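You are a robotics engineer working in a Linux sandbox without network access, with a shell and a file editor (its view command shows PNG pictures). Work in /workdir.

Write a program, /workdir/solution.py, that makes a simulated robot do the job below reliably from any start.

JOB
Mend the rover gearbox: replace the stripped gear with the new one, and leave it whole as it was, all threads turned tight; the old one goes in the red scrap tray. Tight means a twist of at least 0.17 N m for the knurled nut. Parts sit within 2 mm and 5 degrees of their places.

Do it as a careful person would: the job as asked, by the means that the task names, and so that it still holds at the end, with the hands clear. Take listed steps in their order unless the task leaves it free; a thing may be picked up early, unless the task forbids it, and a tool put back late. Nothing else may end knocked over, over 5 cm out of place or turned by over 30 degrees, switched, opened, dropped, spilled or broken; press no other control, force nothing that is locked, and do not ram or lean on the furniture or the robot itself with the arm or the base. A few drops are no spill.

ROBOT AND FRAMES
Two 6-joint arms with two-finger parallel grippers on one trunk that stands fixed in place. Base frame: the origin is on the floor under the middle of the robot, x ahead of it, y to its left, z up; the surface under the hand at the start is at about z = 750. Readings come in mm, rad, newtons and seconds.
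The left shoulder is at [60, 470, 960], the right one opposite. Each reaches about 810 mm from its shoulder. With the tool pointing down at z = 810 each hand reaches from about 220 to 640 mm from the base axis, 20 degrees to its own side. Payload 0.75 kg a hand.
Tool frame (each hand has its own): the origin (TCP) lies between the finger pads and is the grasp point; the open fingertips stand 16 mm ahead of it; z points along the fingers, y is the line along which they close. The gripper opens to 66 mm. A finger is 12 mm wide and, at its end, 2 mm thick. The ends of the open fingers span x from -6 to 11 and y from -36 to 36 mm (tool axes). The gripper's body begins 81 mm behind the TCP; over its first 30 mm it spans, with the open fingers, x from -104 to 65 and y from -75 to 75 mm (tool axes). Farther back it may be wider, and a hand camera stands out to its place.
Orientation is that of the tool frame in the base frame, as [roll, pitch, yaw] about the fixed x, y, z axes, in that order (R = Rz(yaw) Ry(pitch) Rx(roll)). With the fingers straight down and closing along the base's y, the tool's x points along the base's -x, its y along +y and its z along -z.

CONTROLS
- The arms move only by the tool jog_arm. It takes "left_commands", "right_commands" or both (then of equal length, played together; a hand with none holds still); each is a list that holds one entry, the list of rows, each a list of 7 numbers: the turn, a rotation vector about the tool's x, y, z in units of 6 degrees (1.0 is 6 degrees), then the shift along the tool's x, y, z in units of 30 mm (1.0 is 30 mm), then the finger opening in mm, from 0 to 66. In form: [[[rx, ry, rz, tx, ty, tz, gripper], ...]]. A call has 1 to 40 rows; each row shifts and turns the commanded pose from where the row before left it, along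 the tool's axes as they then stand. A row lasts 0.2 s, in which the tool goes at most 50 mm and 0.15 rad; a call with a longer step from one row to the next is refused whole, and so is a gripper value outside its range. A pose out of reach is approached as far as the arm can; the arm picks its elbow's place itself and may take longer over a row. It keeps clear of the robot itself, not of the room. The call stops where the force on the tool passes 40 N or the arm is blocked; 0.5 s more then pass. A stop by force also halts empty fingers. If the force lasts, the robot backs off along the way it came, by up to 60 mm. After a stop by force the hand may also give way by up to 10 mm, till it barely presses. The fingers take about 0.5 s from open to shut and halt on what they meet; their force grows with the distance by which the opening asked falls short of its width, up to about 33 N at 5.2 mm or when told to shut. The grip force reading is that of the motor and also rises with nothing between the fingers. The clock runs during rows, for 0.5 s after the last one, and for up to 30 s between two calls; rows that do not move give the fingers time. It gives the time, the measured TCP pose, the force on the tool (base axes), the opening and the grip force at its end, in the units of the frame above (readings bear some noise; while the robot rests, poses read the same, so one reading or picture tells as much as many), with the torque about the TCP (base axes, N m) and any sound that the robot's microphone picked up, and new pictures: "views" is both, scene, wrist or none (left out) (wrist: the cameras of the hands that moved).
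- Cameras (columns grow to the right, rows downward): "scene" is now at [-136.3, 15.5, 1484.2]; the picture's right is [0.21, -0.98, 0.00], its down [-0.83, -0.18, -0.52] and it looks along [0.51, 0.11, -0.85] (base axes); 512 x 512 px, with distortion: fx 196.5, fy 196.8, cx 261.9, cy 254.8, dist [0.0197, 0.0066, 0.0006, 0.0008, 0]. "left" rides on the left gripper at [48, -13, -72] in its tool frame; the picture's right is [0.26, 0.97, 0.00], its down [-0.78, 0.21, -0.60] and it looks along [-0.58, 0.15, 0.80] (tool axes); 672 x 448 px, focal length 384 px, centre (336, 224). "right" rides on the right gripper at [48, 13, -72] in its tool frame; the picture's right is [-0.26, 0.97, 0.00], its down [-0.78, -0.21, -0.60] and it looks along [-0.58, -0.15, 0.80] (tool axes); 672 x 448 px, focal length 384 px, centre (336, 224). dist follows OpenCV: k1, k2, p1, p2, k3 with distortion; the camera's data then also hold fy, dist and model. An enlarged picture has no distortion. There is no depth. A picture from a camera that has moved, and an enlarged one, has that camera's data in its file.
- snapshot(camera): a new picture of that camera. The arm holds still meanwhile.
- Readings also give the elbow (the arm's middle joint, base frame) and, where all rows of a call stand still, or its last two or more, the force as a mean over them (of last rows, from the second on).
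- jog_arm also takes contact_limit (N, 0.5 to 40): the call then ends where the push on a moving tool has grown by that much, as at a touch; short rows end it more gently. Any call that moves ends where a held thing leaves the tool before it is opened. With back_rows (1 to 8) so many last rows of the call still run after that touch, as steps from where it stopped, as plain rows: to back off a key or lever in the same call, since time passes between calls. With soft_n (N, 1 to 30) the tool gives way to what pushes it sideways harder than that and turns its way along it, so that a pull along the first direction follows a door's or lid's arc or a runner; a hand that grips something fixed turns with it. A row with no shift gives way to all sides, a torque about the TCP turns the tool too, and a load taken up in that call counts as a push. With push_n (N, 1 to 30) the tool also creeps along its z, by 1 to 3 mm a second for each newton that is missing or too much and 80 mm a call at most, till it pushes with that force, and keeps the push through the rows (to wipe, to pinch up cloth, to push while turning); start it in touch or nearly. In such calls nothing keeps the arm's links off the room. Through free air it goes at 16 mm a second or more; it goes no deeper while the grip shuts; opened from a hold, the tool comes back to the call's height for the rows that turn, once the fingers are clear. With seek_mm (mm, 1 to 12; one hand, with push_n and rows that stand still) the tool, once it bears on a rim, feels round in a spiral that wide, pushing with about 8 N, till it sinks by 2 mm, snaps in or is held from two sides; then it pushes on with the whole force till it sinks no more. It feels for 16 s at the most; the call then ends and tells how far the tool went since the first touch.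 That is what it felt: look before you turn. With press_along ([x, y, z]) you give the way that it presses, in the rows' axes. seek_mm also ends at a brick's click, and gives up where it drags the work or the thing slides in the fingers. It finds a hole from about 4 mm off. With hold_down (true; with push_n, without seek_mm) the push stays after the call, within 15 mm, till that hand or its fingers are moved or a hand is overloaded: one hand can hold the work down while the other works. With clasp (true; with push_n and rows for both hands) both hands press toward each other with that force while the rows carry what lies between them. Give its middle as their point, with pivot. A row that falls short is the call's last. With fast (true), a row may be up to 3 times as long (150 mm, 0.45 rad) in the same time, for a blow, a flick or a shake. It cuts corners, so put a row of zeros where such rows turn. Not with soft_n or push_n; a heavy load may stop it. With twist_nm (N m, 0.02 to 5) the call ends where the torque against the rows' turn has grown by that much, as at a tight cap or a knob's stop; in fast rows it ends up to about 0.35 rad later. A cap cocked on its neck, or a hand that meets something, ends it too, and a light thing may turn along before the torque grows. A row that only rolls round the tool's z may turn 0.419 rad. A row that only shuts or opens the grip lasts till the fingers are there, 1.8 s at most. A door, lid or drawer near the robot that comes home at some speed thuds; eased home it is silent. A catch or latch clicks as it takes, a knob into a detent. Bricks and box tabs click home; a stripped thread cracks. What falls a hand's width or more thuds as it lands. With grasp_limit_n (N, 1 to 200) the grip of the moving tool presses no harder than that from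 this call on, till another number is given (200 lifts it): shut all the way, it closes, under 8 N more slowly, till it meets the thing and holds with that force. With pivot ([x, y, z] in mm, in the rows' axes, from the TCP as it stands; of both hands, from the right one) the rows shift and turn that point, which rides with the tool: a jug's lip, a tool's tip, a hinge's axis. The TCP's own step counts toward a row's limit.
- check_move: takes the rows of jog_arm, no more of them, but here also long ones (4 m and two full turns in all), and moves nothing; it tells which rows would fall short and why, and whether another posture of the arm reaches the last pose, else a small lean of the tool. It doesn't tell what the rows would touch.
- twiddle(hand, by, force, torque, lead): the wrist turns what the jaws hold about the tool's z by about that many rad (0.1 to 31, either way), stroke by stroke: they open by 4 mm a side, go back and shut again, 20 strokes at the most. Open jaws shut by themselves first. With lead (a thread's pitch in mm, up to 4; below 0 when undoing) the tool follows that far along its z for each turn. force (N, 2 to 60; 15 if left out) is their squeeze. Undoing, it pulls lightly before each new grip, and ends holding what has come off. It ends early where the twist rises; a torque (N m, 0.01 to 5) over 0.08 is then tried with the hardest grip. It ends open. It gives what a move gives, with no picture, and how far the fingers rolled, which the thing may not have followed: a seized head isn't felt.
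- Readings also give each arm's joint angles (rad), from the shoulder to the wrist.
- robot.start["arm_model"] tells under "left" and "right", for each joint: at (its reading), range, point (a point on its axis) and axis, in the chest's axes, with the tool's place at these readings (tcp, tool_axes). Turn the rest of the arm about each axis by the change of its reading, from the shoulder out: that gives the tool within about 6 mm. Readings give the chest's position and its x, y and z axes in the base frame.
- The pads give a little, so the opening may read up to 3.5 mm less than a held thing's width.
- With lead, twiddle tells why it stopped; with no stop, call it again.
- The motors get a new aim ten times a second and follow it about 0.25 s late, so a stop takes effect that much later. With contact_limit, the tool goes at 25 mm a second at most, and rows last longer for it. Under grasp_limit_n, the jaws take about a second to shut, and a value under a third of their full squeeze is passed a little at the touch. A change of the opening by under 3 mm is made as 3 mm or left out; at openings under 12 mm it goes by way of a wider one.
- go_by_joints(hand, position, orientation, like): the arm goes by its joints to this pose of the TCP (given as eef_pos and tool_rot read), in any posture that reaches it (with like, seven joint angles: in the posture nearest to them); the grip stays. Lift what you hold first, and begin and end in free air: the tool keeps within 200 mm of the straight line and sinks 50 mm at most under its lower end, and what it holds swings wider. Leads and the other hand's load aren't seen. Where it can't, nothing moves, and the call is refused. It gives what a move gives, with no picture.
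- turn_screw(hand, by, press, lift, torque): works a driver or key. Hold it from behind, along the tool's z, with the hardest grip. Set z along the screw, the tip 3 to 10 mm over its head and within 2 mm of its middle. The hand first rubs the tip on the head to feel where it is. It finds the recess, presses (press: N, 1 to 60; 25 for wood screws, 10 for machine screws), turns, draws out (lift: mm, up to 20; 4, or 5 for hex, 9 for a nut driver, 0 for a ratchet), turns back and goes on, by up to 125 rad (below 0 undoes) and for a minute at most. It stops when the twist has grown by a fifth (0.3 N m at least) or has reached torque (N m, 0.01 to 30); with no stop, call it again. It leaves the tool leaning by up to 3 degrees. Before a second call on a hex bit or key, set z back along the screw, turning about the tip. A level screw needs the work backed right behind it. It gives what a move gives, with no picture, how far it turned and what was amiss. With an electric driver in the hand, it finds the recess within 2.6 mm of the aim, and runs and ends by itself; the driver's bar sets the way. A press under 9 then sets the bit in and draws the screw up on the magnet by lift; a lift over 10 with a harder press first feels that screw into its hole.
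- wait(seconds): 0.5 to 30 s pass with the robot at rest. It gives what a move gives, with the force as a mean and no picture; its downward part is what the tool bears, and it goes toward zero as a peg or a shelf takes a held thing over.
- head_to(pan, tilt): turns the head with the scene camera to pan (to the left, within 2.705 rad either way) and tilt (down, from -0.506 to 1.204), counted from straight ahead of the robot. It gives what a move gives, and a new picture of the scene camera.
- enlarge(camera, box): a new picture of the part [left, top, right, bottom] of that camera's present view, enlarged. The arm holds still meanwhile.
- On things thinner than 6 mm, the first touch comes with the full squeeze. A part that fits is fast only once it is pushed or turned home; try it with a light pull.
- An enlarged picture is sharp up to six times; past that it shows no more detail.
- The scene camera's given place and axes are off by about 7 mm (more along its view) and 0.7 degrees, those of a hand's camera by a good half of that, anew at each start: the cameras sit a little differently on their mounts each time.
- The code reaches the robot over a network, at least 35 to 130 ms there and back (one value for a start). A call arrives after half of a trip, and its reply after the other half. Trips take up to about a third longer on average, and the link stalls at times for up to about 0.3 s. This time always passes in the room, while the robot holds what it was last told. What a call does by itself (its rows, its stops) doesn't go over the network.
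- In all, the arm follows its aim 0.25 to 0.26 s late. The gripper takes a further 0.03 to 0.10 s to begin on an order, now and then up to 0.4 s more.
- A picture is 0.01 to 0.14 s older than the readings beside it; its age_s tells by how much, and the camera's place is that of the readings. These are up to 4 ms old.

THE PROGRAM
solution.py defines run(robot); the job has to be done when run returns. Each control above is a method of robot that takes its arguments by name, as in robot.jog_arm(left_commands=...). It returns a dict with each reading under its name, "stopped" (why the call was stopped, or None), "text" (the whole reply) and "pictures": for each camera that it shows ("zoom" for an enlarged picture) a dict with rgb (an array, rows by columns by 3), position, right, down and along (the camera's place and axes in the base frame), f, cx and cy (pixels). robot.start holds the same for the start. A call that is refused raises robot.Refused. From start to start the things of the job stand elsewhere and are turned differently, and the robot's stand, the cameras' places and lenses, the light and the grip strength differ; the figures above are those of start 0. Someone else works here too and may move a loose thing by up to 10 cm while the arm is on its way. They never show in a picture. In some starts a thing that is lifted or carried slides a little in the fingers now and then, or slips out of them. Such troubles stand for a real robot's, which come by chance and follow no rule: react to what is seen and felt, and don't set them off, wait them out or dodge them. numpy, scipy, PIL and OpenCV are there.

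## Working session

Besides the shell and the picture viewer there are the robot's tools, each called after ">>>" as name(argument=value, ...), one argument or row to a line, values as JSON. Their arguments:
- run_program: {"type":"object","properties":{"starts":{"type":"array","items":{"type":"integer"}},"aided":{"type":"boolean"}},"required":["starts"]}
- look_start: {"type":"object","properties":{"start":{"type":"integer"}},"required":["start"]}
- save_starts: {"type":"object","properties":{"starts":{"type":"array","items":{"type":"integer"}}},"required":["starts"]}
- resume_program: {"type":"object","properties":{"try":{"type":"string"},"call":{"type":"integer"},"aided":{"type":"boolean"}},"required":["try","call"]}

Start 0 reads:
t: 0.0
left_eef_pos: [364.0, 205.0, 1047.7]
left_tool_rot: [3.126, -0.016, 3.14]
left_ft_force: [0.4, 0.0, -0.3]
left_wrist_torque: [-0.02, 0.02, 0.05]
left_finger_gap: 65.9
left_grasp_force: 0.0
left_joint angles: [0.717, 0.166, 0.0, 1.401, 0.0, 1.597, 0.714]
left_elbow: [141.1, 399.1, 1246.0]
right_eef_pos: [331.8, -118.1, 1009.4]
right_tool_rot: [-3.124, -0.014, -3.134]
right_ft_force: [-0.6, 0.5, 0.1]
right_wrist_torque: [-0.03, 0.01, -0.03]
right_finger_gap: 65.9
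right_grasp_force: 0.1
right_joint angles: [0.913, 0.316, 0.0, 1.314, 0.002, 1.534, 0.906]
right_elbow: [152.0, -352.0, 1227.1]
chest position: [0.0, -0.1, 959.9]
chest axes: [[1.0, 0.0, 0.0], [0.0, 1.0, 0.0], [0.0, 0.0, 1.0]]
head pan, tilt: [0.216, 1.025]
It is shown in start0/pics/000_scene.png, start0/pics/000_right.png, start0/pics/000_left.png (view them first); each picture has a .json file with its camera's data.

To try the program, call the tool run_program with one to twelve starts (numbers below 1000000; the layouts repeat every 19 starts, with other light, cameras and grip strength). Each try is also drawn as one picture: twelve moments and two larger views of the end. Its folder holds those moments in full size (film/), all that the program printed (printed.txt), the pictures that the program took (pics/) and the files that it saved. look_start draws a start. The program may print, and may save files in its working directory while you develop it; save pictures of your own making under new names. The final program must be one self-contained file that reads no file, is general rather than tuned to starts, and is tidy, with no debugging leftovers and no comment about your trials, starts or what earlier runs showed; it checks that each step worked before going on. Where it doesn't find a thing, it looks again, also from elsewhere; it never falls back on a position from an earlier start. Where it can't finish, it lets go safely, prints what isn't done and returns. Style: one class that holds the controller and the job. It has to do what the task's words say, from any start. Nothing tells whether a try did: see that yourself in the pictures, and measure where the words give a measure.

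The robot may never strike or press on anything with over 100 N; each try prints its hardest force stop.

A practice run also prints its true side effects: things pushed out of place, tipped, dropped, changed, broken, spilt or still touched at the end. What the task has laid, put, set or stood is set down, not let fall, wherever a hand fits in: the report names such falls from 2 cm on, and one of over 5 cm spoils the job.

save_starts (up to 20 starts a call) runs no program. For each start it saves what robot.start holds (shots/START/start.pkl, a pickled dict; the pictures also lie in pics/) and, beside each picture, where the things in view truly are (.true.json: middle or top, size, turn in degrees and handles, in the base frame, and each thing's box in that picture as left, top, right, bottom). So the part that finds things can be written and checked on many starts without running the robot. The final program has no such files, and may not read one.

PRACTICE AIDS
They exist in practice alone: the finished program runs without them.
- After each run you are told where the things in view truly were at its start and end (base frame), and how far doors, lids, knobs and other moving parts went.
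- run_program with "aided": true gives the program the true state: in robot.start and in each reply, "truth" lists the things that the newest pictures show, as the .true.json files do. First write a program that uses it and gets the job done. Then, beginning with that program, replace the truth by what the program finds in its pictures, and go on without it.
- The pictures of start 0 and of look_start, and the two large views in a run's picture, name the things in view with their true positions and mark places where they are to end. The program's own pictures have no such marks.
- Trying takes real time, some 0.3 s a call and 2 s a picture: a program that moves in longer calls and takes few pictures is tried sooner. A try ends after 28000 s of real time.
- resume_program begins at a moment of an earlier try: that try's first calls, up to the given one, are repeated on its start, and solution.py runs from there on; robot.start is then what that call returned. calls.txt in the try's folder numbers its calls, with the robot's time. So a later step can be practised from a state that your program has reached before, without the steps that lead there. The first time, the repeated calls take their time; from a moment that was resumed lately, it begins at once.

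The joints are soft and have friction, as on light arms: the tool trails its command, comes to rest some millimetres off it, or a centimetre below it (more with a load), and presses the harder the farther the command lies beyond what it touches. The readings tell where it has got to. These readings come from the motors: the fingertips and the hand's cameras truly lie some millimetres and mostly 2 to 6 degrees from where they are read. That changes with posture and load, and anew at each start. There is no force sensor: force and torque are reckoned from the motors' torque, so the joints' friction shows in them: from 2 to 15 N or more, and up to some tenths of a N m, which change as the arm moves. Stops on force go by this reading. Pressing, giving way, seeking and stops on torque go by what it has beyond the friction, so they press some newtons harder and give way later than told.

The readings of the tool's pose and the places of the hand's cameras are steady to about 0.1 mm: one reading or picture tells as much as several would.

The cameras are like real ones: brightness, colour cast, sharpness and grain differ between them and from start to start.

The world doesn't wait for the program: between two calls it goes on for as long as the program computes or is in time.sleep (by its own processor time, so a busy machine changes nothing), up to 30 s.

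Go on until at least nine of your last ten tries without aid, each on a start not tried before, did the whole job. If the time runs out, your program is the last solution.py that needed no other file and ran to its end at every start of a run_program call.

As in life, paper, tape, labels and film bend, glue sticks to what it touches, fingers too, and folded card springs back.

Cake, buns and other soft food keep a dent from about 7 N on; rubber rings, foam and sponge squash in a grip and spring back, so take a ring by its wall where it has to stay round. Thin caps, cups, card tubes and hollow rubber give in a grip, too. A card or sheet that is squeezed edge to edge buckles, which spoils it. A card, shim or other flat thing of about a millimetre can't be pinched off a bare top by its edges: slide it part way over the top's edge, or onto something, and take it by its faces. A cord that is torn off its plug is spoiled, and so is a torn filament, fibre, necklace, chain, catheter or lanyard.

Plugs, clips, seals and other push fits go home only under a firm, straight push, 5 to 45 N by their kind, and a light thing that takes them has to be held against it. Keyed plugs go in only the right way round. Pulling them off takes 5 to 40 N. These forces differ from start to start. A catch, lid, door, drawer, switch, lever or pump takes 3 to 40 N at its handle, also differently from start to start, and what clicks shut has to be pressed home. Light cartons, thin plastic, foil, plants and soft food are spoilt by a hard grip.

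```bash
cd /workdir; ls -laR . | head -50; cat start0/pics/*.json; nproc; free -g; python3 -V; pip list 2>/dev/null
```

```text
.:
total 16
drwxr-xr-x  4 agent agent 4096 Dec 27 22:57 .
drwxr-xr-x 22 root  root  4096 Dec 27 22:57 ..
drwxr-xr-x  2 agent agent 4096 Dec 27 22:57 pics
drwxr-xr-x  3 agent agent 4096 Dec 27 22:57 start0

./pics:
total 8
drwxr-xr-x 2 agent agent 4096 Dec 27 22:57 .
drwxr-xr-x 4 agent agent 4096 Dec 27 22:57 ..

./start0:
total 12
drwxr-xr-x 3 agent agent 4096 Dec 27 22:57 .
drwxr-xr-x 4 agent agent 4096 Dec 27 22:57 ..
drwxr-xr-x 2 agent agent 4096 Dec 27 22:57 pics

./start0/pics:
total 1256
drwxr-xr-x 2 agent agent   4096 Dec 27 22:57 .
drwxr-xr-x 3 agent agent   4096 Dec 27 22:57 ..
-rw-r--r-- 1 agent agent    195 Jan  1  1970 000_left.json
-rw-r--r-- 1 agent agent 479514 Jan  1  1970 000_left.png
-rw-r--r-- 1 agent agent    198 Jan  1  1970 000_right.json
-rw-r--r-- 1 agent agent 436081 Jan  1  1970 000_right.png
-rw-r--r-- 1 agent agent    271 Jan  1  1970 000_scene.json
-rw-r--r-- 1 agent agent 343824 Jan  1  1970 000_scene.png
{"position": [318.0, 192.2, 1120.8], "right": [-0.2541, 0.967, 0.0194], "down": [0.7853, 0.1945, 0.5878], "along": [0.5646, 0.1646, -0.8088], "f": 383.6, "cx": 336.0, "cy": 224.0, "age_s": 0.025}{"position": [284.2, -104.6, 1083.0], "right": [0.2487, 0.9684, -0.0197], "down": [0.7852, -0.1897, 0.5895], "along": [0.5671, -0.162, -0.8075], "f": 383.6, "cx": 336.0, "cy": 224.0, "age_s": 0.022}{"position": [-136.3, 15.5, 1484.2], "right": [0.2144, -0.9767, 0.0], "down": [-0.8342, -0.1831, -0.5201], "along": [0.508, 0.1115, -0.8541], "f": 196.5, "cx": 261.9, "cy": 254.8, "fy": 196.8, "dist": [0.0197, 0.0066, 0.0006, 0.0008, 0], "model": "radial", "age_s": 0.03}2
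               total        used        free      shared  buff/cache   available
Mem:               3           0           3           0           0           3
Swap:              0           0           0
Python 3.13.15
```

View /workdir/start0/pics/000_scene.png

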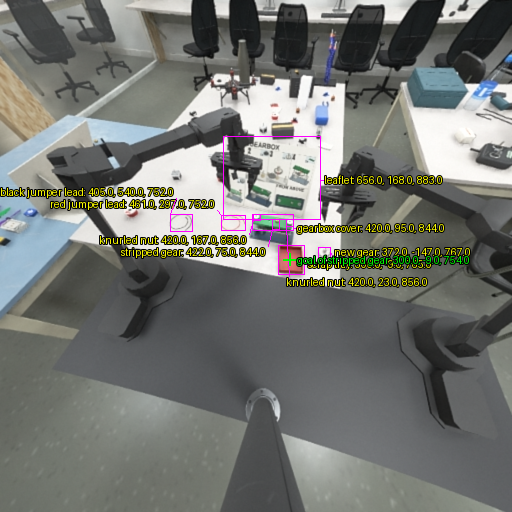

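View /workdir/start0/pics/000_right.png

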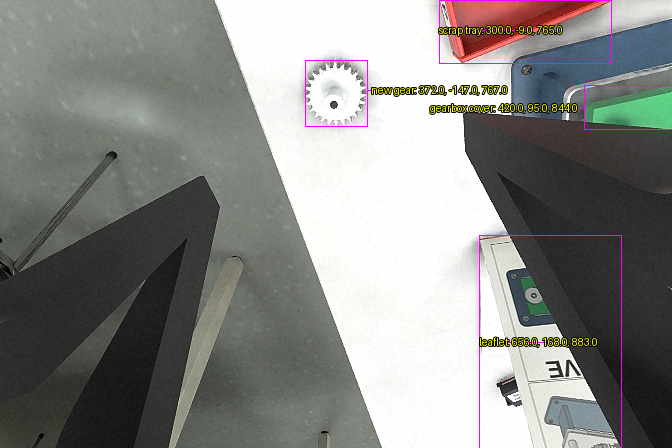

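View /workdir/start0/pics/000_left.png

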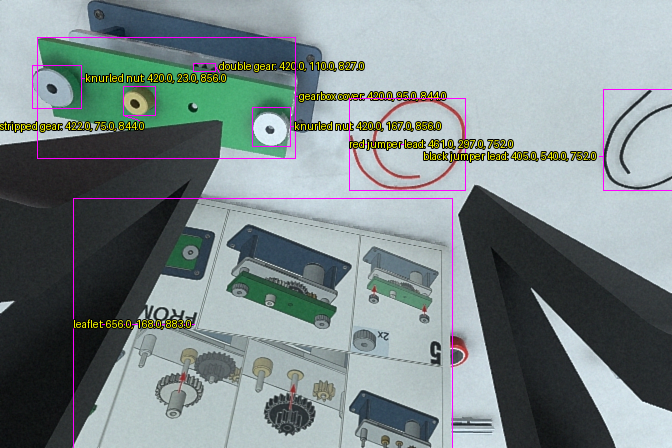

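>>> save_starts(
  starts=[0,1,2,3,4,5,6,7,8,9,10,11,12,13,14,15,16,17,18],
)

```text
shots/0: start.pkl, pics/000_scene.true.json, pics/000_right.true.json, pics/000_left.true.json
shots/1: start.pkl, pics/000_scene.true.json, pics/000_right.true.json, pics/000_left.true.json
shots/2: start.pkl, pics/000_scene.true.json, pics/000_right.true.json, pics/000_left.true.json
shots/3: start.pkl, pics/000_scene.true.json, pics/000_right.true.json, pics/000_left.true.json
shots/4: start.pkl, pics/000_scene.true.json, pics/000_right.true.json, pics/000_left.true.json
shots/5: start.pkl, pics/000_scene.true.json, pics/000_right.true.json, pics/000_left.true.json
shots/6: start.pkl, pics/000_scene.true.json, pics/000_right.true.json, pics/000_left.true.json
shots/7: start.pkl, pics/000_scene.true.json, pics/000_right.true.json, pics/000_left.true.json
shots/8: start.pkl, pics/000_scene.true.json, pics/000_right.true.json, pics/000_left.true.json
shots/9: start.pkl, pics/000_scene.true.json, pics/000_right.true.json, pics/000_left.true.json
shots/10: start.pkl, pics/000_scene.true.json, pics/000_right.true.json, pics/000_left.true.json
shots/11: start.pkl, pics/000_scene.true.json, pics/000_right.true.json, pics/000_left.true.json
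shots/12: start.pkl, pics/000_scene.true.json, pics/000_right.true.json, pics/000_left.true.json
shots/13: start.pkl, pics/000_scene.true.json, pics/000_right.true.json, pics/000_left.true.json
shots/14: start.pkl, pics/000_scene.true.json, pics/000_right.true.json, pics/000_left.true.json
shots/15: start.pkl, pics/000_scene.true.json, pics/000_right.true.json, pics/000_left.true.json
shots/16: start.pkl, pics/000_scene.true.json, pics/000_right.true.json, pics/000_left.true.json
shots/17: start.pkl, pics/000_scene.true.json, pics/000_right.true.json, pics/000_left.true.json
shots/18: start.pkl, pics/000_scene.true.json, pics/000_right.true.json, pics/000_left.true.json
```

>>> look_start(
  start=1,
)

```text
t: 0.0
left_eef_pos: [335.9, 109.3, 1009.3]
left_tool_rot: [3.122, -0.014, 3.138]
left_ft_force: [0.7, -0.3, -0.2]
left_wrist_torque: [0.04, -0.02, 0.0]
left_finger_gap: 66.0
left_grasp_force: 0.1
left_joint angles: [0.918, 0.349, 0.0, 1.262, 0.0, 1.553, 0.915]
left_elbow: [156.0, 343.9, 1221.2]
right_eef_pos: [322.7, -143.9, 1010.3]
right_tool_rot: [-3.124, -0.012, -3.138]
right_ft_force: [-1.0, -0.7, 0.4]
right_wrist_torque: [0.06, -0.02, -0.03]
right_finger_gap: 66.0
right_grasp_force: 0.0
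right_joint angles: [0.894, 0.223, 0.0, 1.445, 0.0, 1.494, 0.888]
right_elbow: [137.9, -372.8, 1239.2]
chest position: [0.2, 0.0, 960.1]
chest axes: [[1.0, -0.0002, 0.0], [0.0002, 1.0, 0.0], [0.0, 0.0, 1.0]]
head pan, tilt: [-0.016, 0.962]
pictures: runs/002_start1/pics/000_scene.png, runs/002_start1/pics/000_right.png, runs/002_start1/pics/000_left.png
```

```bash
cd /workdir; cat shots/0/pics/000_scene.true.json; echo; cat shots/0/pics/000_left.true.json; echo; python3 -c "
import pickle
d=pickle.load(open('shots/0/start.pkl','rb'))
for k,v in d.items():
    if k=='pictures':
        for c,p in v.items(): print(c,{a:(b.shape if a=='rgb' else b) for a,b in p.items()})
    else: print(k,':',v)
"; python3 -c "import cv2,scipy,numpy,PIL;print(cv2.__version__,scipy.__version__,numpy.__version__,PIL.__version__)"; python3 -c "import matplotlib"; which gcc
```

```text
{"time_s": 0.0, "things": [{"name": "double gear", "centre": [420.0, 110.0, 827.0], "size": [47.0, 47.0, 20.0], "yaw": -90.0, "tilt": 0, "foot_top_z": [817.0, 837.0]}, {"name": "new gear", "centre": [372.0, -147.0, 767.0], "size": [51.0, 51.0, 35.0], "yaw": -156.0, "tilt": 0, "foot_top_z": [750.0, 785.0], "box": [318, 247, 330, 258]}, {"name": "gearbox cover", "centre": [420.0, 95.0, 844.0], "size": [168.0, 52.0, 10.0], "yaw": -90.0, "tilt": 0, "foot_top_z": [839.0, 849.0], "box": [252, 214, 293, 230]}, {"name": "knurled nut", "centre": [420.0, 167.0, 856.0], "size": [25.0, 25.0, 14.0], "yaw": -90.0, "tilt": 0, "foot_top_z": [849.0, 863.0], "box": [253, 214, 260, 220]}, {"name": "knurled nut", "centre": [420.0, 23.0, 856.0], "size": [25.0, 25.0, 14.0], "yaw": -90.0, "tilt": 0, "foot_top_z": [849.0, 863.0], "box": [286, 219, 293, 226]}, {"name": "stripped gear", "centre": [422.0, 75.0, 844.0], "size": [51.0, 47.0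, 35.0], "yaw": -90.0, "tilt": 0, "foot_top_z": [827.0, 862.0], "box": [272, 219, 279, 229]}, {"name": "red scrap tray", "top": [300.0, -9.0, 754.0], "size": [110.0, 90.0], "yaw": 9.0}, {"name": "scrap tray", "centre": [300.0, -9.0, 765.0], "size": [120.0, 100.0, 30.0], "yaw": 9.0, "tilt": 0, "foot_top_z": [750.0, 780.0], "box": [278, 245, 304, 274]}, {"name": "red jumper lead", "centre": [461.0, 297.0, 752.0], "corners": [[505.0, 289.0, 752.0], [448.0, 351.0, 752.0], [405.0, 308.0, 752.0], [455.0, 236.0, 752.0]], "top_z": 752.0, "box": [221, 215, 245, 230]}, {"name": "leaflet", "centre": [656.0, 168.0, 883.0], "size": [420.0, 193.0, 265.0], "yaw": -92.0, "tilt": 0, "foot_top_z": [750.0, 1015.0], "box": [223, 136, 320, 219]}, {"name": "black jumper lead", "centre": [405.0, 540.0, 752.0], "corners": [[437.0, 510.0, 752.0], [438.0, 582.0, 752.0], [369.0, 585.0, 752.0], [356.0, 504.0, 752.0]], "top_z": 752.0, "box": [170, 214, 192, 231]}]}
{"time_s": 0.0, "things": [{"name": "double gear", "centre": [420.0, 110.0, 827.0], "size": [47.0, 47.0, 20.0], "yaw": -90.0, "tilt": 0, "foot_top_z": [817.0, 837.0], "box": [193, 63, 215, 71]}, {"name": "new gear", "centre": [372.0, -147.0, 767.0], "size": [51.0, 51.0, 35.0], "yaw": -156.0, "tilt": 0, "foot_top_z": [750.0, 785.0]}, {"name": "gearbox cover", "centre": [420.0, 95.0, 844.0], "size": [168.0, 52.0, 10.0], "yaw": -90.0, "tilt": 0, "foot_top_z": [839.0, 849.0], "box": [37, 37, 295, 158]}, {"name": "knurled nut", "centre": [420.0, 167.0, 856.0], "size": [25.0, 25.0, 14.0], "yaw": -90.0, "tilt": 0, "foot_top_z": [849.0, 863.0], "box": [252, 107, 290, 146]}, {"name": "knurled nut", "centre": [420.0, 23.0, 856.0], "size": [25.0, 25.0, 14.0], "yaw": -90.0, "tilt": 0, "foot_top_z": [849.0, 863.0], "box": [32, 65, 81, 108]}, {"name":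 "stripped gear", "centre": [422.0, 75.0, 844.0], "size": [51.0, 47.0, 35.0], "yaw": -90.0, "tilt": 0, "foot_top_z": [827.0, 862.0], "box": [123, 86, 155, 115]}, {"name": "red scrap tray", "top": [300.0, -9.0, 754.0], "size": [110.0, 90.0], "yaw": 9.0}, {"name": "scrap tray", "centre": [300.0, -9.0, 765.0], "size": [120.0, 100.0, 30.0], "yaw": 9.0, "tilt": 0, "foot_top_z": [750.0, 780.0]}, {"name": "red jumper lead", "centre": [461.0, 297.0, 752.0], "corners": [[505.0, 289.0, 752.0], [448.0, 351.0, 752.0], [405.0, 308.0, 752.0], [455.0, 236.0, 752.0]], "top_z": 752.0, "box": [349, 98, 465, 190]}, {"name": "leaflet", "centre": [656.0, 168.0, 883.0], "size": [420.0, 193.0, 265.0], "yaw": -92.0, "tilt": 0, "foot_top_z": [750.0, 1015.0], "box": [73, 198, 452, 448]}, {"name": "black jumper lead", "centre": [405.0, 540.0, 752.0], "corners": [[437.0, 510.0, 752.0], [438.0, 582.0, 752.0], [369.0, 585.0, 752.0], [356.0, 504.0, 752.0]], "top_z": 752.0, "box": [603, 89, 672, 190]}]}
stopped : None
text : t: 0.0
left_eef_pos: [364.0, 205.0, 1047.7]
left_tool_rot: [3.126, -0.016, 3.14]
left_ft_force: [0.4, 0.0, -0.3]
left_wrist_torque: [-0.02, 0.02, 0.05]
left_finger_gap: 65.9
left_grasp_force: 0.0
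left_joint angles: [0.717, 0.166, 0.0, 1.401, 0.0, 1.597, 0.714]
left_elbow: [141.1, 399.1, 1246.0]
right_eef_pos: [331.8, -118.1, 1009.4]
right_tool_rot: [-3.124, -0.014, -3.134]
right_ft_force: [-0.6, 0.5, 0.1]
right_wrist_torque: [-0.03, 0.01, -0.03]
right_finger_gap: 65.9
right_grasp_force: 0.1
right_joint angles: [0.913, 0.316, 0.0, 1.314, 0.002, 1.534, 0.906]
right_elbow: [152.0, -352.0, 1227.1]
chest position: [0.0, -0.1, 959.9]
chest axes: [[1.0, 0.0, 0.0], [0.0, 1.0, 0.0], [0.0, 0.0, 1.0]]
head pan, tilt: [0.216, 1.025]
t : 0.0
left_eef_pos : [364.0, 205.0, 1047.7]
left_tool_rot : [3.126, -0.016, 3.14]
left_ft_force : [0.4, 0.0, -0.3]
left_wrist_torque : [-0.02, 0.02, 0.05]
left_finger_gap : 65.9
left_grasp_force : 0.0
left_joint angles : [0.717, 0.166, 0.0, 1.401, 0.0, 1.597, 0.714]
left_elbow : [141.1, 399.1, 1246.0]
right_eef_pos : [331.8, -118.1, 1009.4]
right_tool_rot : [-3.124, -0.014, -3.134]
right_ft_force : [-0.6, 0.5, 0.1]
right_wrist_torque : [-0.03, 0.01, -0.03]
right_finger_gap : 65.9
right_grasp_force : 0.1
right_joint angles : [0.913, 0.316, 0.0, 1.314, 0.002, 1.534, 0.906]
right_elbow : [152.0, -352.0, 1227.1]
chest position : [0.0, -0.1, 959.9]
chest axes : [[1.0, 0.0, 0.0], [0.0, 1.0, 0.0], [0.0, 0.0, 1.0]]
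head pan, tilt : [0.216, 1.025]
scene {'position': array([-136.3,   15.5, 1484.2]), 'right': array([ 0.2144, -0.9767,  0.    ]), 'down': array([-0.8342, -0.1831, -0.5201]), 'along': array([ 0.508 ,  0.1115, -0.8541]), 'f': 196.5, 'cx': 261.9, 'cy': 254.8, 'fy': 196.8, 'dist': array([0.0197, 0.0066, 0.0006, 0.0008, 0.    ]), 'model': 'radial', 'age_s': 0.03, 'rgb': (512, 512, 3)}
right {'position': array([ 284.2, -104.6, 1083. ]), 'right': array([ 0.2487,  0.9684, -0.0197]), 'down': array([ 0.7852, -0.1897,  0.5895]), 'along': array([ 0.5671, -0.162 , -0.8075]), 'f': 383.6, 'cx': 336.0, 'cy': 224.0, 'age_s': 0.022, 'rgb': (448, 672, 3)}
left {'position': array([ 318. ,  192.2, 1120.8]), 'right': array([-0.2541,  0.967 ,  0.0194]), 'down': array([0.7853, 0.1945, 0.5878]), 'along': array([ 0.5646,  0.1646, -0.8088]), 'f': 383.6, 'cx': 336.0, 'cy': 224.0, 'age_s': 0.025, 'rgb': (448, 672, 3)}
arm_model : {'left': {'at': [0.71698, 0.16493, 0.00017, 1.40185, -0.00035, 1.5975, 0.71384], 'range': [[-3.05433, 3.05433], [-1.81514, 1.22173], [0.0, 0.0], [0.03491, 3.10669], [-3.05433, 3.05433], [-1.8326, 2.19911], [-3.05433, 3.05433]], 'point': [[60.0, 470.0, -48.1], [60.0, 470.0, 0.0], [60.0, 470.0, 0.0], [141.4, 399.0, 286.2], [292.2, 267.6, 286.9], [367.5, 201.9, 287.3], [365.8, 203.5, 182.6]], 'axis': [[0.0, 0.0, -1.0], [0.6571, 0.7538, 0.0], [0.0, 0.0, 0.0], [0.6571, 0.7538, 0.0], [-0.7538, 0.6571, -0.004], [0.6571, 0.7538, 0.0003], [0.017, -0.0152, 0.9997]], 'slides': [False, False, False, False, False, False, False], 'tcp': [364.2, 204.9, 87.7], 'tool_axes': [[-0.9999, 0.0022, 0.0162], [0.0024, 0.9999, 0.0152], [-0.0162, 0.0152, -0.9998]]}, 'right': {'at': [0.91263, 0.31538, 0.00017, 1.31441, 0.00087, 1.53484, 0.90495], 'range': [[-3.05433, 3.05433], [-1.81514, 1.22173], [0.0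, 0.0], [0.03491, 3.10669], [-3.05433, 3.05433], [-1.8326, 2.19911], [-3.05433, 3.05433]], 'point': [[60.0, -470.0, -48.0], [60.0, -470.0, 0.0], [60.0, -470.0, 0.0], [151.5, -351.6, 266.7], [273.7, -193.7, 254.9], [334.7, -114.7, 249.0], [333.2, -116.5, 144.3]], 'axis': [[0.0, 0.0, 1.0], [-0.7911, 0.6117, 0.0], [0.0, 0.0, 0.0], [-0.7911, 0.6117, 0.0], [0.6106, 0.7897, -0.059], [-0.7911, 0.6117, 0.0009], [-0.0148, -0.0176, -0.9997]], 'slides': [False, False, False, False, False, False, False], 'tcp': [331.8, -118.2, 49.4], 'tool_axes': [[-0.9999, -0.0066, 0.0142], [-0.0069, 0.9998, -0.0175], [-0.014, -0.0176, -0.9997]]}}
4.12.0 1.16.1 2.3.5 12.3.0Traceback (most recent call last):
  File "<string>", line 1, in <module>
    import matplotlib
ModuleNotFoundError: No module named 'matplotlib'
which: no gcc in (/usr/local/sbin:/usr/local/bin:/usr/sbin:/usr/bin:/sbin:/bin)
```

View /workdir/runs/002_start1/pics/000_scene.png

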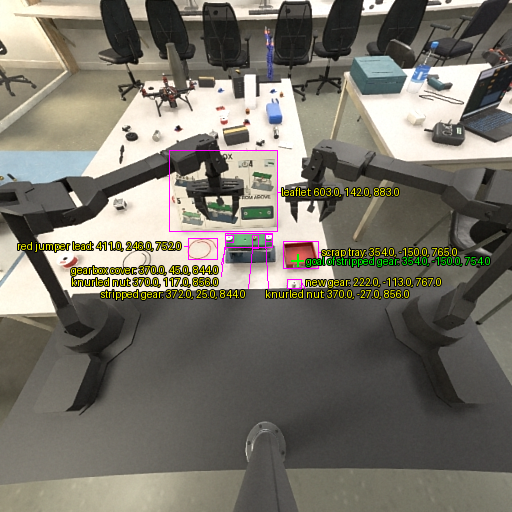

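```bash
cd /workdir; cat > tab.py <<'E'
import json,pickle,numpy as np,cv2
for s in range(19):
    th={}
    out=[]
    for c in ['scene','left','right']:
        for t in json.load(open(f'shots/{s}/pics/000_{c}.true.json'))['things']:
            k=(t['name'],tuple(t.get('centre',t.get('top'))))
            th[k]=t
    print('---',s)
    for (n,c),t in th.items():
        if n=='red scrap tray': continue
        print('  ',n,c,t.get('size'),t.get('yaw'),t.get('foot_top_z'))
E
python3 tab.py
python3 - <<'E'
import pickle,numpy as np,cv2
ims=[]
for s in range(19):
    d=pickle.load(open(f'/workdir/shots/{s}/start.pkl','rb'))
    im=d['pictures']['scene']['rgb'][100:340,100:420]
    im=cv2.resize(im,None,fx=1.25,fy=1.25,interpolation=cv2.INTER_CUBIC)
    cv2.putText(im,str(s),(5,25),0,1,(255,255,0),2)
    ims.append(im)
ims.append(ims[0]*0)
g=np.vstack([np.hstack(ims[i:i+4]) for i in range(0,20,4)])
cv2.imwrite('/workdir/pics/all_scene.png',g[:,:,::-1])
E
```

```text
--- 0
   double gear (420.0, 110.0, 827.0) [47.0, 47.0, 20.0] -90.0 [817.0, 837.0]
   new gear (372.0, -147.0, 767.0) [51.0, 51.0, 35.0] -156.0 [750.0, 785.0]
   gearbox cover (420.0, 95.0, 844.0) [168.0, 52.0, 10.0] -90.0 [839.0, 849.0]
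   knurled nut (420.0, 167.0, 856.0) [25.0, 25.0, 14.0] -90.0 [849.0, 863.0]
   knurled nut (420.0, 23.0, 856.0) [25.0, 25.0, 14.0] -90.0 [849.0, 863.0]
   stripped gear (422.0, 75.0, 844.0) [51.0, 47.0, 35.0] -90.0 [827.0, 862.0]
   scrap tray (300.0, -9.0, 765.0) [120.0, 100.0, 30.0] 9.0 [750.0, 780.0]
   red jumper lead (461.0, 297.0, 752.0) None None None
   leaflet (656.0, 168.0, 883.0) [420.0, 193.0, 265.0] -92.0 [750.0, 1015.0]
   black jumper lead (405.0, 540.0, 752.0) None None None
--- 1
   new gear (222.0, -113.0, 767.0) [51.0, 51.0, 35.0] -33.0 [750.0, 785.0]
   gearbox cover (370.0, 45.0, 844.0) [168.0, 52.0, 10.0] -90.0 [839.0, 849.0]
   knurled nut (370.0, 117.0, 856.0) [25.0, 25.0, 14.0] -90.0 [849.0, 863.0]
   knurled nut (370.0, -27.0, 856.0) [25.0, 25.0, 14.0] -90.0 [849.0, 863.0]
   stripped gear (372.0, 25.0, 844.0) [51.0, 47.0, 35.0] -90.0 [827.0, 862.0]
   scrap tray (354.0, -150.0, 765.0) [120.0, 100.0, 30.0] -86.0 [750.0, 780.0]
   red jumper lead (411.0, 246.0, 752.0) None None None
   leaflet (603.0, 142.0, 883.0) [420.0, 193.0, 265.0] -89.0 [750.0, 1015.0]
--- 2
   double gear (470.0, 60.0, 827.0) [47.0, 47.0, 20.0] -90.0 [817.0, 837.0]
   new gear (385.0, 124.0, 767.0) [51.0, 51.0, 35.0] -119.0 [750.0, 785.0]
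   gearbox cover (470.0, 45.0, 844.0) [168.0, 52.0, 10.0] -90.0 [839.0, 849.0]
   knurled nut (470.0, 117.0, 856.0) [25.0, 25.0, 14.0] -90.0 [849.0, 863.0]
   knurled nut (470.0, -27.0, 856.0) [25.0, 25.0, 14.0] -90.0 [849.0, 863.0]
   stripped gear (472.0, 25.0, 844.0) [51.0, 47.0, 35.0] -90.0 [827.0, 862.0]
   scrap tray (410.0, -140.0, 765.0) [120.0, 100.0, 30.0] -122.0 [750.0, 780.0]
   red jumper lead (511.0, 247.0, 752.0) None None None
   leaflet (671.0, -16.0, 883.0) [420.0, 193.0, 265.0] -92.0 [750.0, 1015.0]
--- 3
   double gear (420.0, 110.0, 827.0) [47.0, 47.0, 20.0] -90.0 [817.0, 837.0]
   new gear (329.0, 107.0, 767.0) [51.0, 51.0, 35.0] -88.0 [750.0, 785.0]
   gearbox cover (420.0, 95.0, 844.0) [168.0, 52.0, 10.0] -90.0 [839.0, 849.0]
   knurled nut (420.0, 167.0, 856.0) [25.0, 25.0, 14.0] -90.0 [849.0, 863.0]
   knurled nut (420.0, 23.0, 856.0) [25.0, 25.0, 14.0] -90.0 [849.0, 863.0]
   stripped gear (422.0, 75.0, 844.0) [51.0, 47.0, 35.0] -90.0 [827.0, 862.0]
   scrap tray (458.0, -130.0, 765.0) [120.0, 100.0, 30.0] -173.0 [750.0, 780.0]
   red jumper lead (461.0, 296.0, 752.0) None None None
   leaflet (665.0, 102.0, 883.0) [420.0, 193.0, 265.0] -93.0 [750.0, 1015.0]
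   black jumper lead (405.0, 540.0, 752.0) None None None
--- 4
   double gear (370.0, 60.0, 827.0) [47.0, 47.0, 20.0] -90.0 [817.0, 837.0]
   new gear (281.0, 15.0, 767.0) [51.0, 51.0, 35.0] -133.0 [750.0, 785.0]
   gearbox cover (370.0, 45.0, 844.0) [168.0, 52.0, 10.0] -90.0 [839.0, 849.0]
   knurled nut (370.0, 117.0, 856.0) [25.0, 25.0, 14.0] -90.0 [849.0, 863.0]
   knurled nut (370.0, -27.0, 856.0) [25.0, 25.0, 14.0] -90.0 [849.0, 863.0]
   stripped gear (372.0, 25.0, 844.0) [51.0, 47.0, 35.0] -90.0 [827.0, 862.0]
   scrap tray (339.0, -131.0, 765.0) [120.0, 100.0, 30.0] -117.0 [750.0, 780.0]
   red jumper lead (411.0, 247.0, 752.0) None None None
   leaflet (595.0, 129.0, 883.0) [420.0, 193.0, 265.0] -88.0 [750.0, 1015.0]
   black jumper lead (355.0, 490.0, 752.0) None None None
--- 5
   double gear (370.0, 60.0, 827.0) [47.0, 47.0, 20.0] -90.0 [817.0, 837.0]
   new gear (296.0, 89.0, 767.0) [51.0, 51.0, 35.0] 129.0 [750.0, 785.0]
   gearbox cover (370.0, 45.0, 844.0) [168.0, 52.0, 10.0] -90.0 [839.0, 849.0]
   knurled nut (370.0, 117.0, 856.0) [25.0, 25.0, 14.0] -90.0 [849.0, 863.0]
   knurled nut (370.0, -27.0, 856.0) [25.0, 25.0, 14.0] -90.0 [849.0, 863.0]
   stripped gear (372.0, 25.0, 844.0) [51.0, 47.0, 35.0] -90.0 [827.0, 862.0]
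   scrap tray (266.0, -95.0, 765.0) [120.0, 100.0, 30.0] -103.0 [750.0, 780.0]
   red jumper lead (411.0, 247.0, 752.0) None None None
   leaflet (622.0, 12.0, 883.0) [420.0, 193.0, 265.0] -92.0 [750.0, 1015.0]
--- 6
   double gear (420.0, 110.0, 827.0) [47.0, 47.0, 20.0] -90.0 [817.0, 837.0]
   new gear (486.0, 166.0, 767.0) [51.0, 51.0, 35.0] -156.0 [750.0, 785.0]
   gearbox cover (420.0, 95.0, 844.0) [168.0, 52.0, 10.0] -90.0 [839.0, 849.0]
   knurled nut (420.0, 167.0, 856.0) [25.0, 25.0, 14.0] -90.0 [849.0, 863.0]
   knurled nut (420.0, 23.0, 856.0) [25.0, 25.0, 14.0] -90.0 [849.0, 863.0]
   stripped gear (422.0, 75.0, 844.0) [51.0, 47.0, 35.0] -90.0 [827.0, 862.0]
   red jumper lead (461.0, 296.0, 752.0) None None None
   leaflet (664.0, 64.0, 883.0) [420.0, 193.0, 265.0] -91.0 [750.0, 1015.0]
   scrap tray (392.0, -80.0, 765.0) [120.0, 100.0, 30.0] -27.0 [750.0, 780.0]
   black jumper lead (405.0, 540.0, 752.0) None None None
--- 7
   double gear (470.0, 110.0, 827.0) [47.0, 47.0, 20.0] -90.0 [817.0, 837.0]
   new gear (346.0, 155.0, 767.0) [51.0, 51.0, 35.0] -98.0 [750.0, 785.0]
   gearbox cover (470.0, 95.0, 844.0) [168.0, 52.0, 10.0] -90.0 [839.0, 849.0]
   knurled nut (470.0, 167.0, 856.0) [25.0, 25.0, 14.0] -90.0 [849.0, 863.0]
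   knurled nut (470.0, 23.0, 856.0) [25.0, 25.0, 14.0] -90.0 [849.0, 863.0]
   stripped gear (472.0, 75.0, 844.0) [51.0, 47.0, 35.0] -90.0 [827.0, 862.0]
   scrap tray (395.0, -70.0, 765.0) [120.0, 100.0, 30.0] 12.0 [750.0, 780.0]
   red jumper lead (511.0, 297.0, 752.0) None None None
   leaflet (701.0, 57.0, 883.0) [420.0, 193.0, 265.0] -95.0 [750.0, 1015.0]
   black jumper lead (455.0, 540.0, 752.0) None None None
--- 8
   new gear (261.0, 12.0, 767.0) [51.0, 51.0, 35.0] 133.0 [750.0, 785.0]
   gearbox cover (370.0, 45.0, 844.0) [168.0, 52.0, 10.0] -90.0 [839.0, 849.0]
   knurled nut (370.0, 117.0, 856.0) [25.0, 25.0, 14.0] -90.0 [849.0, 863.0]
   knurled nut (370.0, -27.0, 856.0) [25.0, 25.0, 14.0] -90.0 [849.0, 863.0]
   stripped gear (372.0, 25.0, 844.0) [51.0, 47.0, 35.0] -90.0 [827.0, 862.0]
   scrap tray (405.0, -158.0, 765.0) [120.0, 100.0, 30.0] -120.0 [750.0, 780.0]
   red jumper lead (411.0, 246.0, 752.0) None None None
   leaflet (613.0, 43.0, 883.0) [420.0, 193.0, 265.0] -89.0 [750.0, 1015.0]
   black jumper lead (355.0, 490.0, 752.0) None None None
--- 9
   double gear (470.0, 210.0, 827.0) [47.0, 47.0, 20.0] -90.0 [817.0, 837.0]
   new gear (357.0, 139.0, 767.0) [51.0, 51.0, 35.0] -179.0 [750.0, 785.0]
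   gearbox cover (470.0, 195.0, 844.0) [168.0, 52.0, 10.0] -90.0 [839.0, 849.0]
   knurled nut (470.0, 267.0, 856.0) [25.0, 25.0, 14.0] -90.0 [849.0, 863.0]
   knurled nut (470.0, 123.0, 856.0) [25.0, 25.0, 14.0] -90.0 [849.0, 863.0]
   stripped gear (472.0, 175.0, 844.0) [51.0, 47.0, 35.0] -90.0 [827.0, 862.0]
   scrap tray (470.0, -7.0, 765.0) [120.0, 100.0, 30.0] -108.0 [750.0, 780.0]
   red jumper lead (511.0, 396.0, 752.0) None None None
   leaflet (682.0, 259.0, 883.0) [420.0, 193.0, 265.0] -84.0 [750.0, 1015.0]
--- 10
   double gear (470.0, 60.0, 827.0) [47.0, 47.0, 20.0] -90.0 [817.0, 837.0]
   new gear (324.0, 51.0, 767.0) [51.0, 51.0, 35.0] -65.0 [750.0, 785.0]
   gearbox cover (470.0, 45.0, 844.0) [168.0, 52.0, 10.0] -90.0 [839.0, 849.0]
   knurled nut (470.0, 117.0, 856.0) [25.0, 25.0, 14.0] -90.0 [849.0, 863.0]
   knurled nut (470.0, -27.0, 856.0) [25.0, 25.0, 14.0] -90.0 [849.0, 863.0]
   stripped gear (472.0, 25.0, 844.0) [51.0, 47.0, 35.0] -90.0 [827.0, 862.0]
   scrap tray (364.0, -172.0, 765.0) [120.0, 100.0, 30.0] 45.0 [750.0, 780.0]
   red jumper lead (511.0, 247.0, 752.0) None None None
   leaflet (711.0, 76.0, 883.0) [420.0, 193.0, 265.0] -94.0 [750.0, 1015.0]
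--- 11
   double gear (420.0, 110.0, 827.0) [47.0, 47.0, 20.0] -90.0 [817.0, 837.0]
   new gear (329.0, 54.0, 767.0) [51.0, 51.0, 35.0] -94.0 [750.0, 785.0]
   gearbox cover (420.0, 95.0, 844.0) [168.0, 52.0, 10.0] -90.0 [839.0, 849.0]
   knurled nut (420.0, 167.0, 856.0) [25.0, 25.0, 14.0] -90.0 [849.0, 863.0]
   knurled nut (420.0, 23.0, 856.0) [25.0, 25.0, 14.0] -90.0 [849.0, 863.0]
   stripped gear (422.0, 75.0, 844.0) [51.0, 47.0, 35.0] -90.0 [827.0, 862.0]
   scrap tray (457.0, -97.0, 765.0) [120.0, 100.0, 30.0] -90.0 [750.0, 780.0]
   red jumper lead (461.0, 297.0, 752.0) None None None
   leaflet (631.0, 125.0, 883.0) [420.0, 193.0, 265.0] -89.0 [750.0, 1015.0]
--- 12
   double gear (420.0, 60.0, 827.0) [47.0, 47.0, 20.0] -90.0 [817.0, 837.0]
   new gear (378.0, 190.0, 767.0) [51.0, 51.0, 35.0] -101.0 [750.0, 785.0]
   gearbox cover (420.0, 45.0, 844.0) [168.0, 52.0, 10.0] -90.0 [839.0, 849.0]
   knurled nut (420.0, 117.0, 856.0) [25.0, 25.0, 14.0] -90.0 [849.0, 863.0]
   knurled nut (420.0, -27.0, 856.0) [25.0, 25.0, 14.0] -90.0 [849.0, 863.0]
   stripped gear (422.0, 25.0, 844.0) [51.0, 47.0, 35.0] -90.0 [827.0, 862.0]
   scrap tray (405.0, -168.0, 765.0) [120.0, 100.0, 30.0] -58.0 [750.0, 780.0]
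   red jumper lead (461.0, 247.0, 752.0) None None None
   leaflet (637.0, -17.0, 883.0) [420.0, 193.0, 265.0] -85.0 [750.0, 1015.0]
--- 13
   double gear (420.0, 110.0, 827.0) [47.0, 47.0, 20.0] -90.0 [817.0, 837.0]
   new gear (298.0, 51.0, 767.0) [51.0, 51.0, 35.0] -118.0 [750.0, 785.0]
   gearbox cover (420.0, 95.0, 844.0) [168.0, 52.0, 10.0] -90.0 [839.0, 849.0]
   knurled nut (420.0, 167.0, 856.0) [25.0, 25.0, 14.0] -90.0 [849.0, 863.0]
   knurled nut (420.0, 23.0, 856.0) [25.0, 25.0, 14.0] -90.0 [849.0, 863.0]
   stripped gear (422.0, 75.0, 844.0) [51.0, 47.0, 35.0] -90.0 [827.0, 862.0]
   scrap tray (365.0, -110.0, 765.0) [120.0, 100.0, 30.0] 132.0 [750.0, 780.0]
   red jumper lead (461.0, 297.0, 752.0) None None None
   leaflet (620.0, 20.0, 883.0) [420.0, 193.0, 265.0] -91.0 [750.0, 1015.0]
--- 14
   double gear (420.0, 110.0, 827.0) [47.0, 47.0, 20.0] -90.0 [817.0, 837.0]
   new gear (342.0, 138.0, 767.0) [51.0, 51.0, 35.0] -127.0 [750.0, 785.0]
   gearbox cover (420.0, 95.0, 844.0) [168.0, 52.0, 10.0] -90.0 [839.0, 849.0]
   knurled nut (420.0, 167.0, 856.0) [25.0, 25.0, 14.0] -90.0 [849.0, 863.0]
   knurled nut (420.0, 23.0, 856.0) [25.0, 25.0, 14.0] -90.0 [849.0, 863.0]
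   stripped gear (422.0, 75.0, 844.0) [51.0, 47.0, 35.0] -90.0 [827.0, 862.0]
   scrap tray (361.0, -67.0, 765.0) [120.0, 100.0, 30.0] 134.0 [750.0, 780.0]
   red jumper lead (461.0, 296.0, 752.0) None None None
   leaflet (622.0, 77.0, 883.0) [420.0, 193.0, 265.0] -93.0 [750.0, 1015.0]
   black jumper lead (405.0, 540.0, 752.0) None None None
--- 15
   new gear (391.0, 57.0, 767.0) [51.0, 51.0, 35.0] 91.0 [750.0, 785.0]
   gearbox cover (470.0, 95.0, 844.0) [168.0, 52.0, 10.0] -90.0 [839.0, 849.0]
   knurled nut (470.0, 167.0, 856.0) [25.0, 25.0, 14.0] -90.0 [849.0, 863.0]
   knurled nut (470.0, 23.0, 856.0) [25.0, 25.0, 14.0] -90.0 [849.0, 863.0]
   stripped gear (472.0, 75.0, 844.0) [51.0, 47.0, 35.0] -90.0 [827.0, 862.0]
   red jumper lead (511.0, 297.0, 752.0) None None None
   scrap tray (391.0, -129.0, 765.0) [120.0, 100.0, 30.0] -81.0 [750.0, 780.0]
   leaflet (692.0, 132.0, 883.0) [420.0, 193.0, 265.0] -81.0 [750.0, 1015.0]
   black jumper lead (455.0, 540.0, 752.0) None None None
--- 16
   double gear (420.0, 110.0, 827.0) [47.0, 47.0, 20.0] -90.0 [817.0, 837.0]
   new gear (308.0, 124.0, 767.0) [51.0, 51.0, 35.0] -109.0 [750.0, 785.0]
   gearbox cover (420.0, 95.0, 844.0) [168.0, 52.0, 10.0] -90.0 [839.0, 849.0]
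   knurled nut (420.0, 167.0, 856.0) [25.0, 25.0, 14.0] -90.0 [849.0, 863.0]
   knurled nut (420.0, 23.0, 856.0) [25.0, 25.0, 14.0] -90.0 [849.0, 863.0]
   stripped gear (422.0, 75.0, 844.0) [51.0, 47.0, 35.0] -90.0 [827.0, 862.0]
   scrap tray (372.0, -114.0, 765.0) [120.0, 100.0, 30.0] -111.0 [750.0, 780.0]
   red jumper lead (461.0, 297.0, 752.0) None None None
   leaflet (626.0, 86.0, 883.0) [420.0, 193.0, 265.0] -88.0 [750.0, 1015.0]
   black jumper lead (405.0, 540.0, 752.0) None None None
--- 17
   double gear (370.0, 10.0, 827.0) [47.0, 47.0, 20.0] -90.0 [817.0, 837.0]
   new gear (231.0, 14.0, 767.0) [51.0, 51.0, 35.0] 154.0 [750.0, 785.0]
   gearbox cover (370.0, -5.0, 844.0) [168.0, 52.0, 10.0] -90.0 [839.0, 849.0]
   knurled nut (370.0, 67.0, 856.0) [25.0, 25.0, 14.0] -90.0 [849.0, 863.0]
   knurled nut (370.0, -77.0, 856.0) [25.0, 25.0, 14.0] -90.0 [849.0, 863.0]
   stripped gear (372.0, -25.0, 844.0) [51.0, 47.0, 35.0] -90.0 [827.0, 862.0]
   red jumper lead (411.0, 196.0, 752.0) None None None
   scrap tray (361.0, -239.0, 765.0) [120.0, 100.0, 30.0] -86.0 [750.0, 780.0]
   leaflet (612.0, -30.0, 883.0) [420.0, 193.0, 265.0] -91.0 [750.0, 1015.0]
   black jumper lead (355.0, 440.0, 752.0) None None None
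--- 18
   double gear (470.0, 60.0, 827.0) [47.0, 47.0, 20.0] -90.0 [817.0, 837.0]
   new gear (373.0, -178.0, 767.0) [51.0, 51.0, 35.0] 75.0 [750.0, 785.0]
   gearbox cover (470.0, 45.0, 844.0) [168.0, 52.0, 10.0] -90.0 [839.0, 849.0]
   knurled nut (470.0, 117.0, 856.0) [25.0, 25.0, 14.0] -90.0 [849.0, 863.0]
   knurled nut (470.0, -27.0, 856.0) [25.0, 25.0, 14.0] -90.0 [849.0, 863.0]
   stripped gear (472.0, 25.0, 844.0) [51.0, 47.0, 35.0] -90.0 [827.0, 862.0]
   scrap tray (497.0, -153.0, 765.0) [120.0, 100.0, 30.0] -86.0 [750.0, 780.0]
   red jumper lead (511.0, 247.0, 752.0) None None None
   leaflet (687.0, -26.0, 883.0) [420.0, 193.0, 265.0] -92.0 [750.0, 1015.0]
```

View /workdir/pics/all_scene.png

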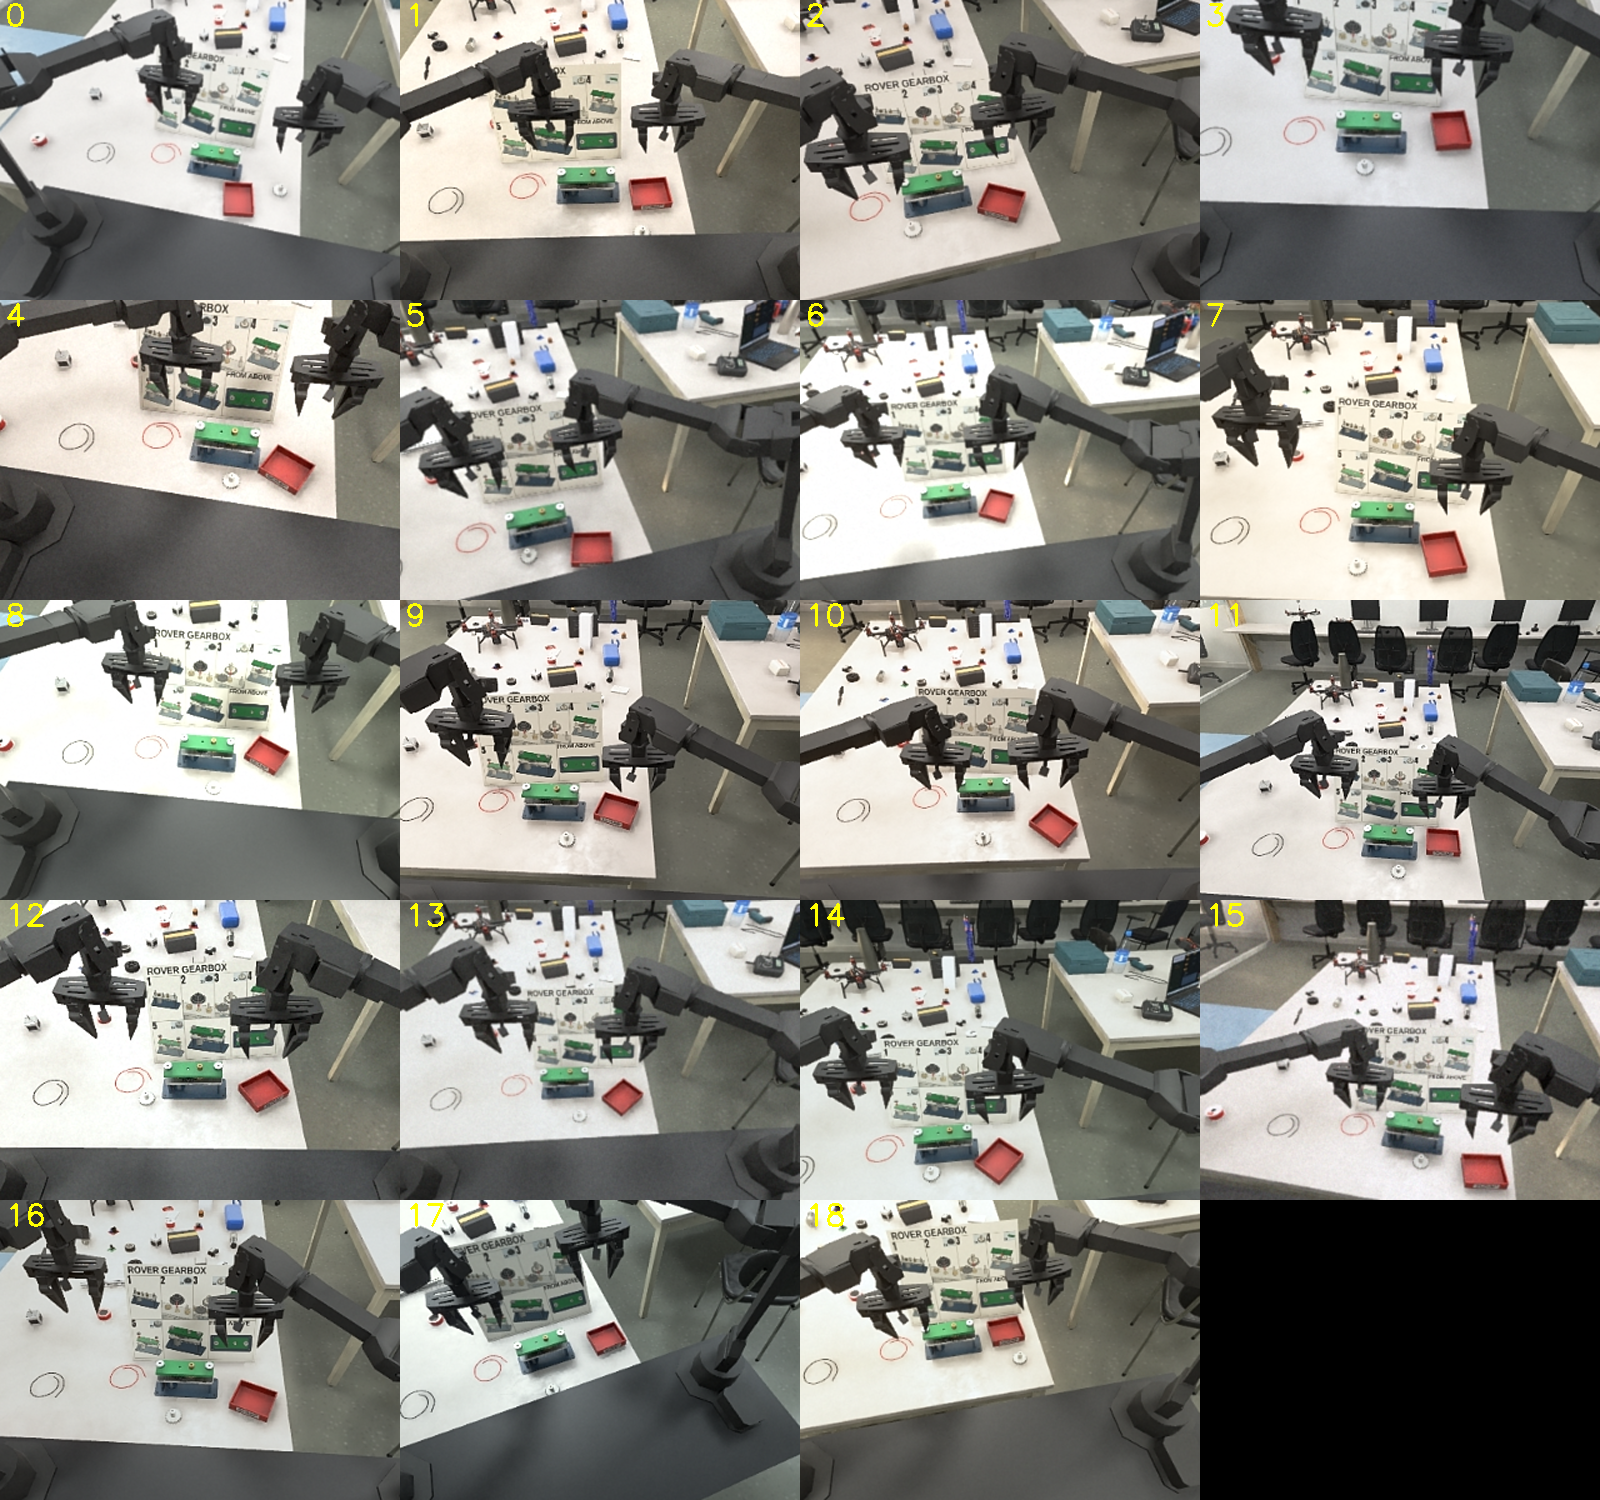

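```bash
cd /workdir; cat > solution.py <<'E'
import numpy as np, cv2, pickle
from scipy.spatial.transform import Rotation as Rot

class J:
    def __init__(s, robot):
        s.r=robot; s.o=robot.start; s.grip={'left':66,'right':66}
    def pose(s,h):
        return np.array(s.o[h+'_eef_pos'],float), Rot.from_euler('xyz',s.o[h+'_tool_rot']).as_matrix()
    def rows(s,h,p,R,step=40,turn=0.13):
        p0,R0=s.pose(h)
        rv=Rot.from_matrix(R0.T@R).as_rotvec()
        n=int(max(1,np.ceil(np.linalg.norm(p-p0)/step),np.ceil(np.linalg.norm(rv)/turn)))
        out=[];Rc=R0
        for i in range(n):
            out.append([*(rv/n/np.radians(6)),*(Rc.T@(p-p0)/n/30),s.grip[h]])
            Rc=Rc@Rot.from_rotvec(rv/n).as_matrix()
        return [[float(v) for v in r] for r in out]
    def move(s,h,p,R,**k):
        p=np.array(p,float)
        s.o=s.r.jog_arm(**{h+'_commands':[s.rows(h,p,R)]},**k)
        q,Q=s.pose(h)
        print(h,'to',p,'err',(q-p).round(1),np.degrees(Rot.from_matrix(Q@R.T).as_rotvec()).round(2),s.o['stopped'],s.o[h+'_ft_force'],s.o['t'])
        return s.o
def down(yaw=0,pitch=0):
    return (Rot.from_euler('z',yaw,degrees=True)*Rot.from_euler('y',pitch,degrees=True)).as_matrix()@np.diag([-1.,1,-1])
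def run(robot):
    j=J(robot)
    j.move('left',[300,400,1000],down())
    o=j.move('right',[300,-330,1000],down(),views='both')
    print(o['text'])
    o=robot.enlarge(camera='scene',box=[215,130,330,245]); print(o['text'])
    robot.enlarge(camera='scene',box=[235,195,320,280])
    j.move('left',[370,160,1000],down(-10,-25),views='wrist')
    robot.enlarge(camera='left',box=[168,0,504,224])
    j.move('left',[330,95,900],down(0,0),views='wrist')
    robot.enlarge(camera='left',box=[100,60,500,330])
    j.move('left',[300,95,830],down(0,-25),views='wrist')
    j.move('left',[330,95,920],down(0,0))
    j.move('left',[420,167,920],down(0,0),views='wrist')
    j.move('left',[420,167,920],down(0,0),views='wrist')
    j.move('left',[420,167,890],down(0,0),views='wrist')
    print(j.o['text'])
E
```

```text
(no output)
```

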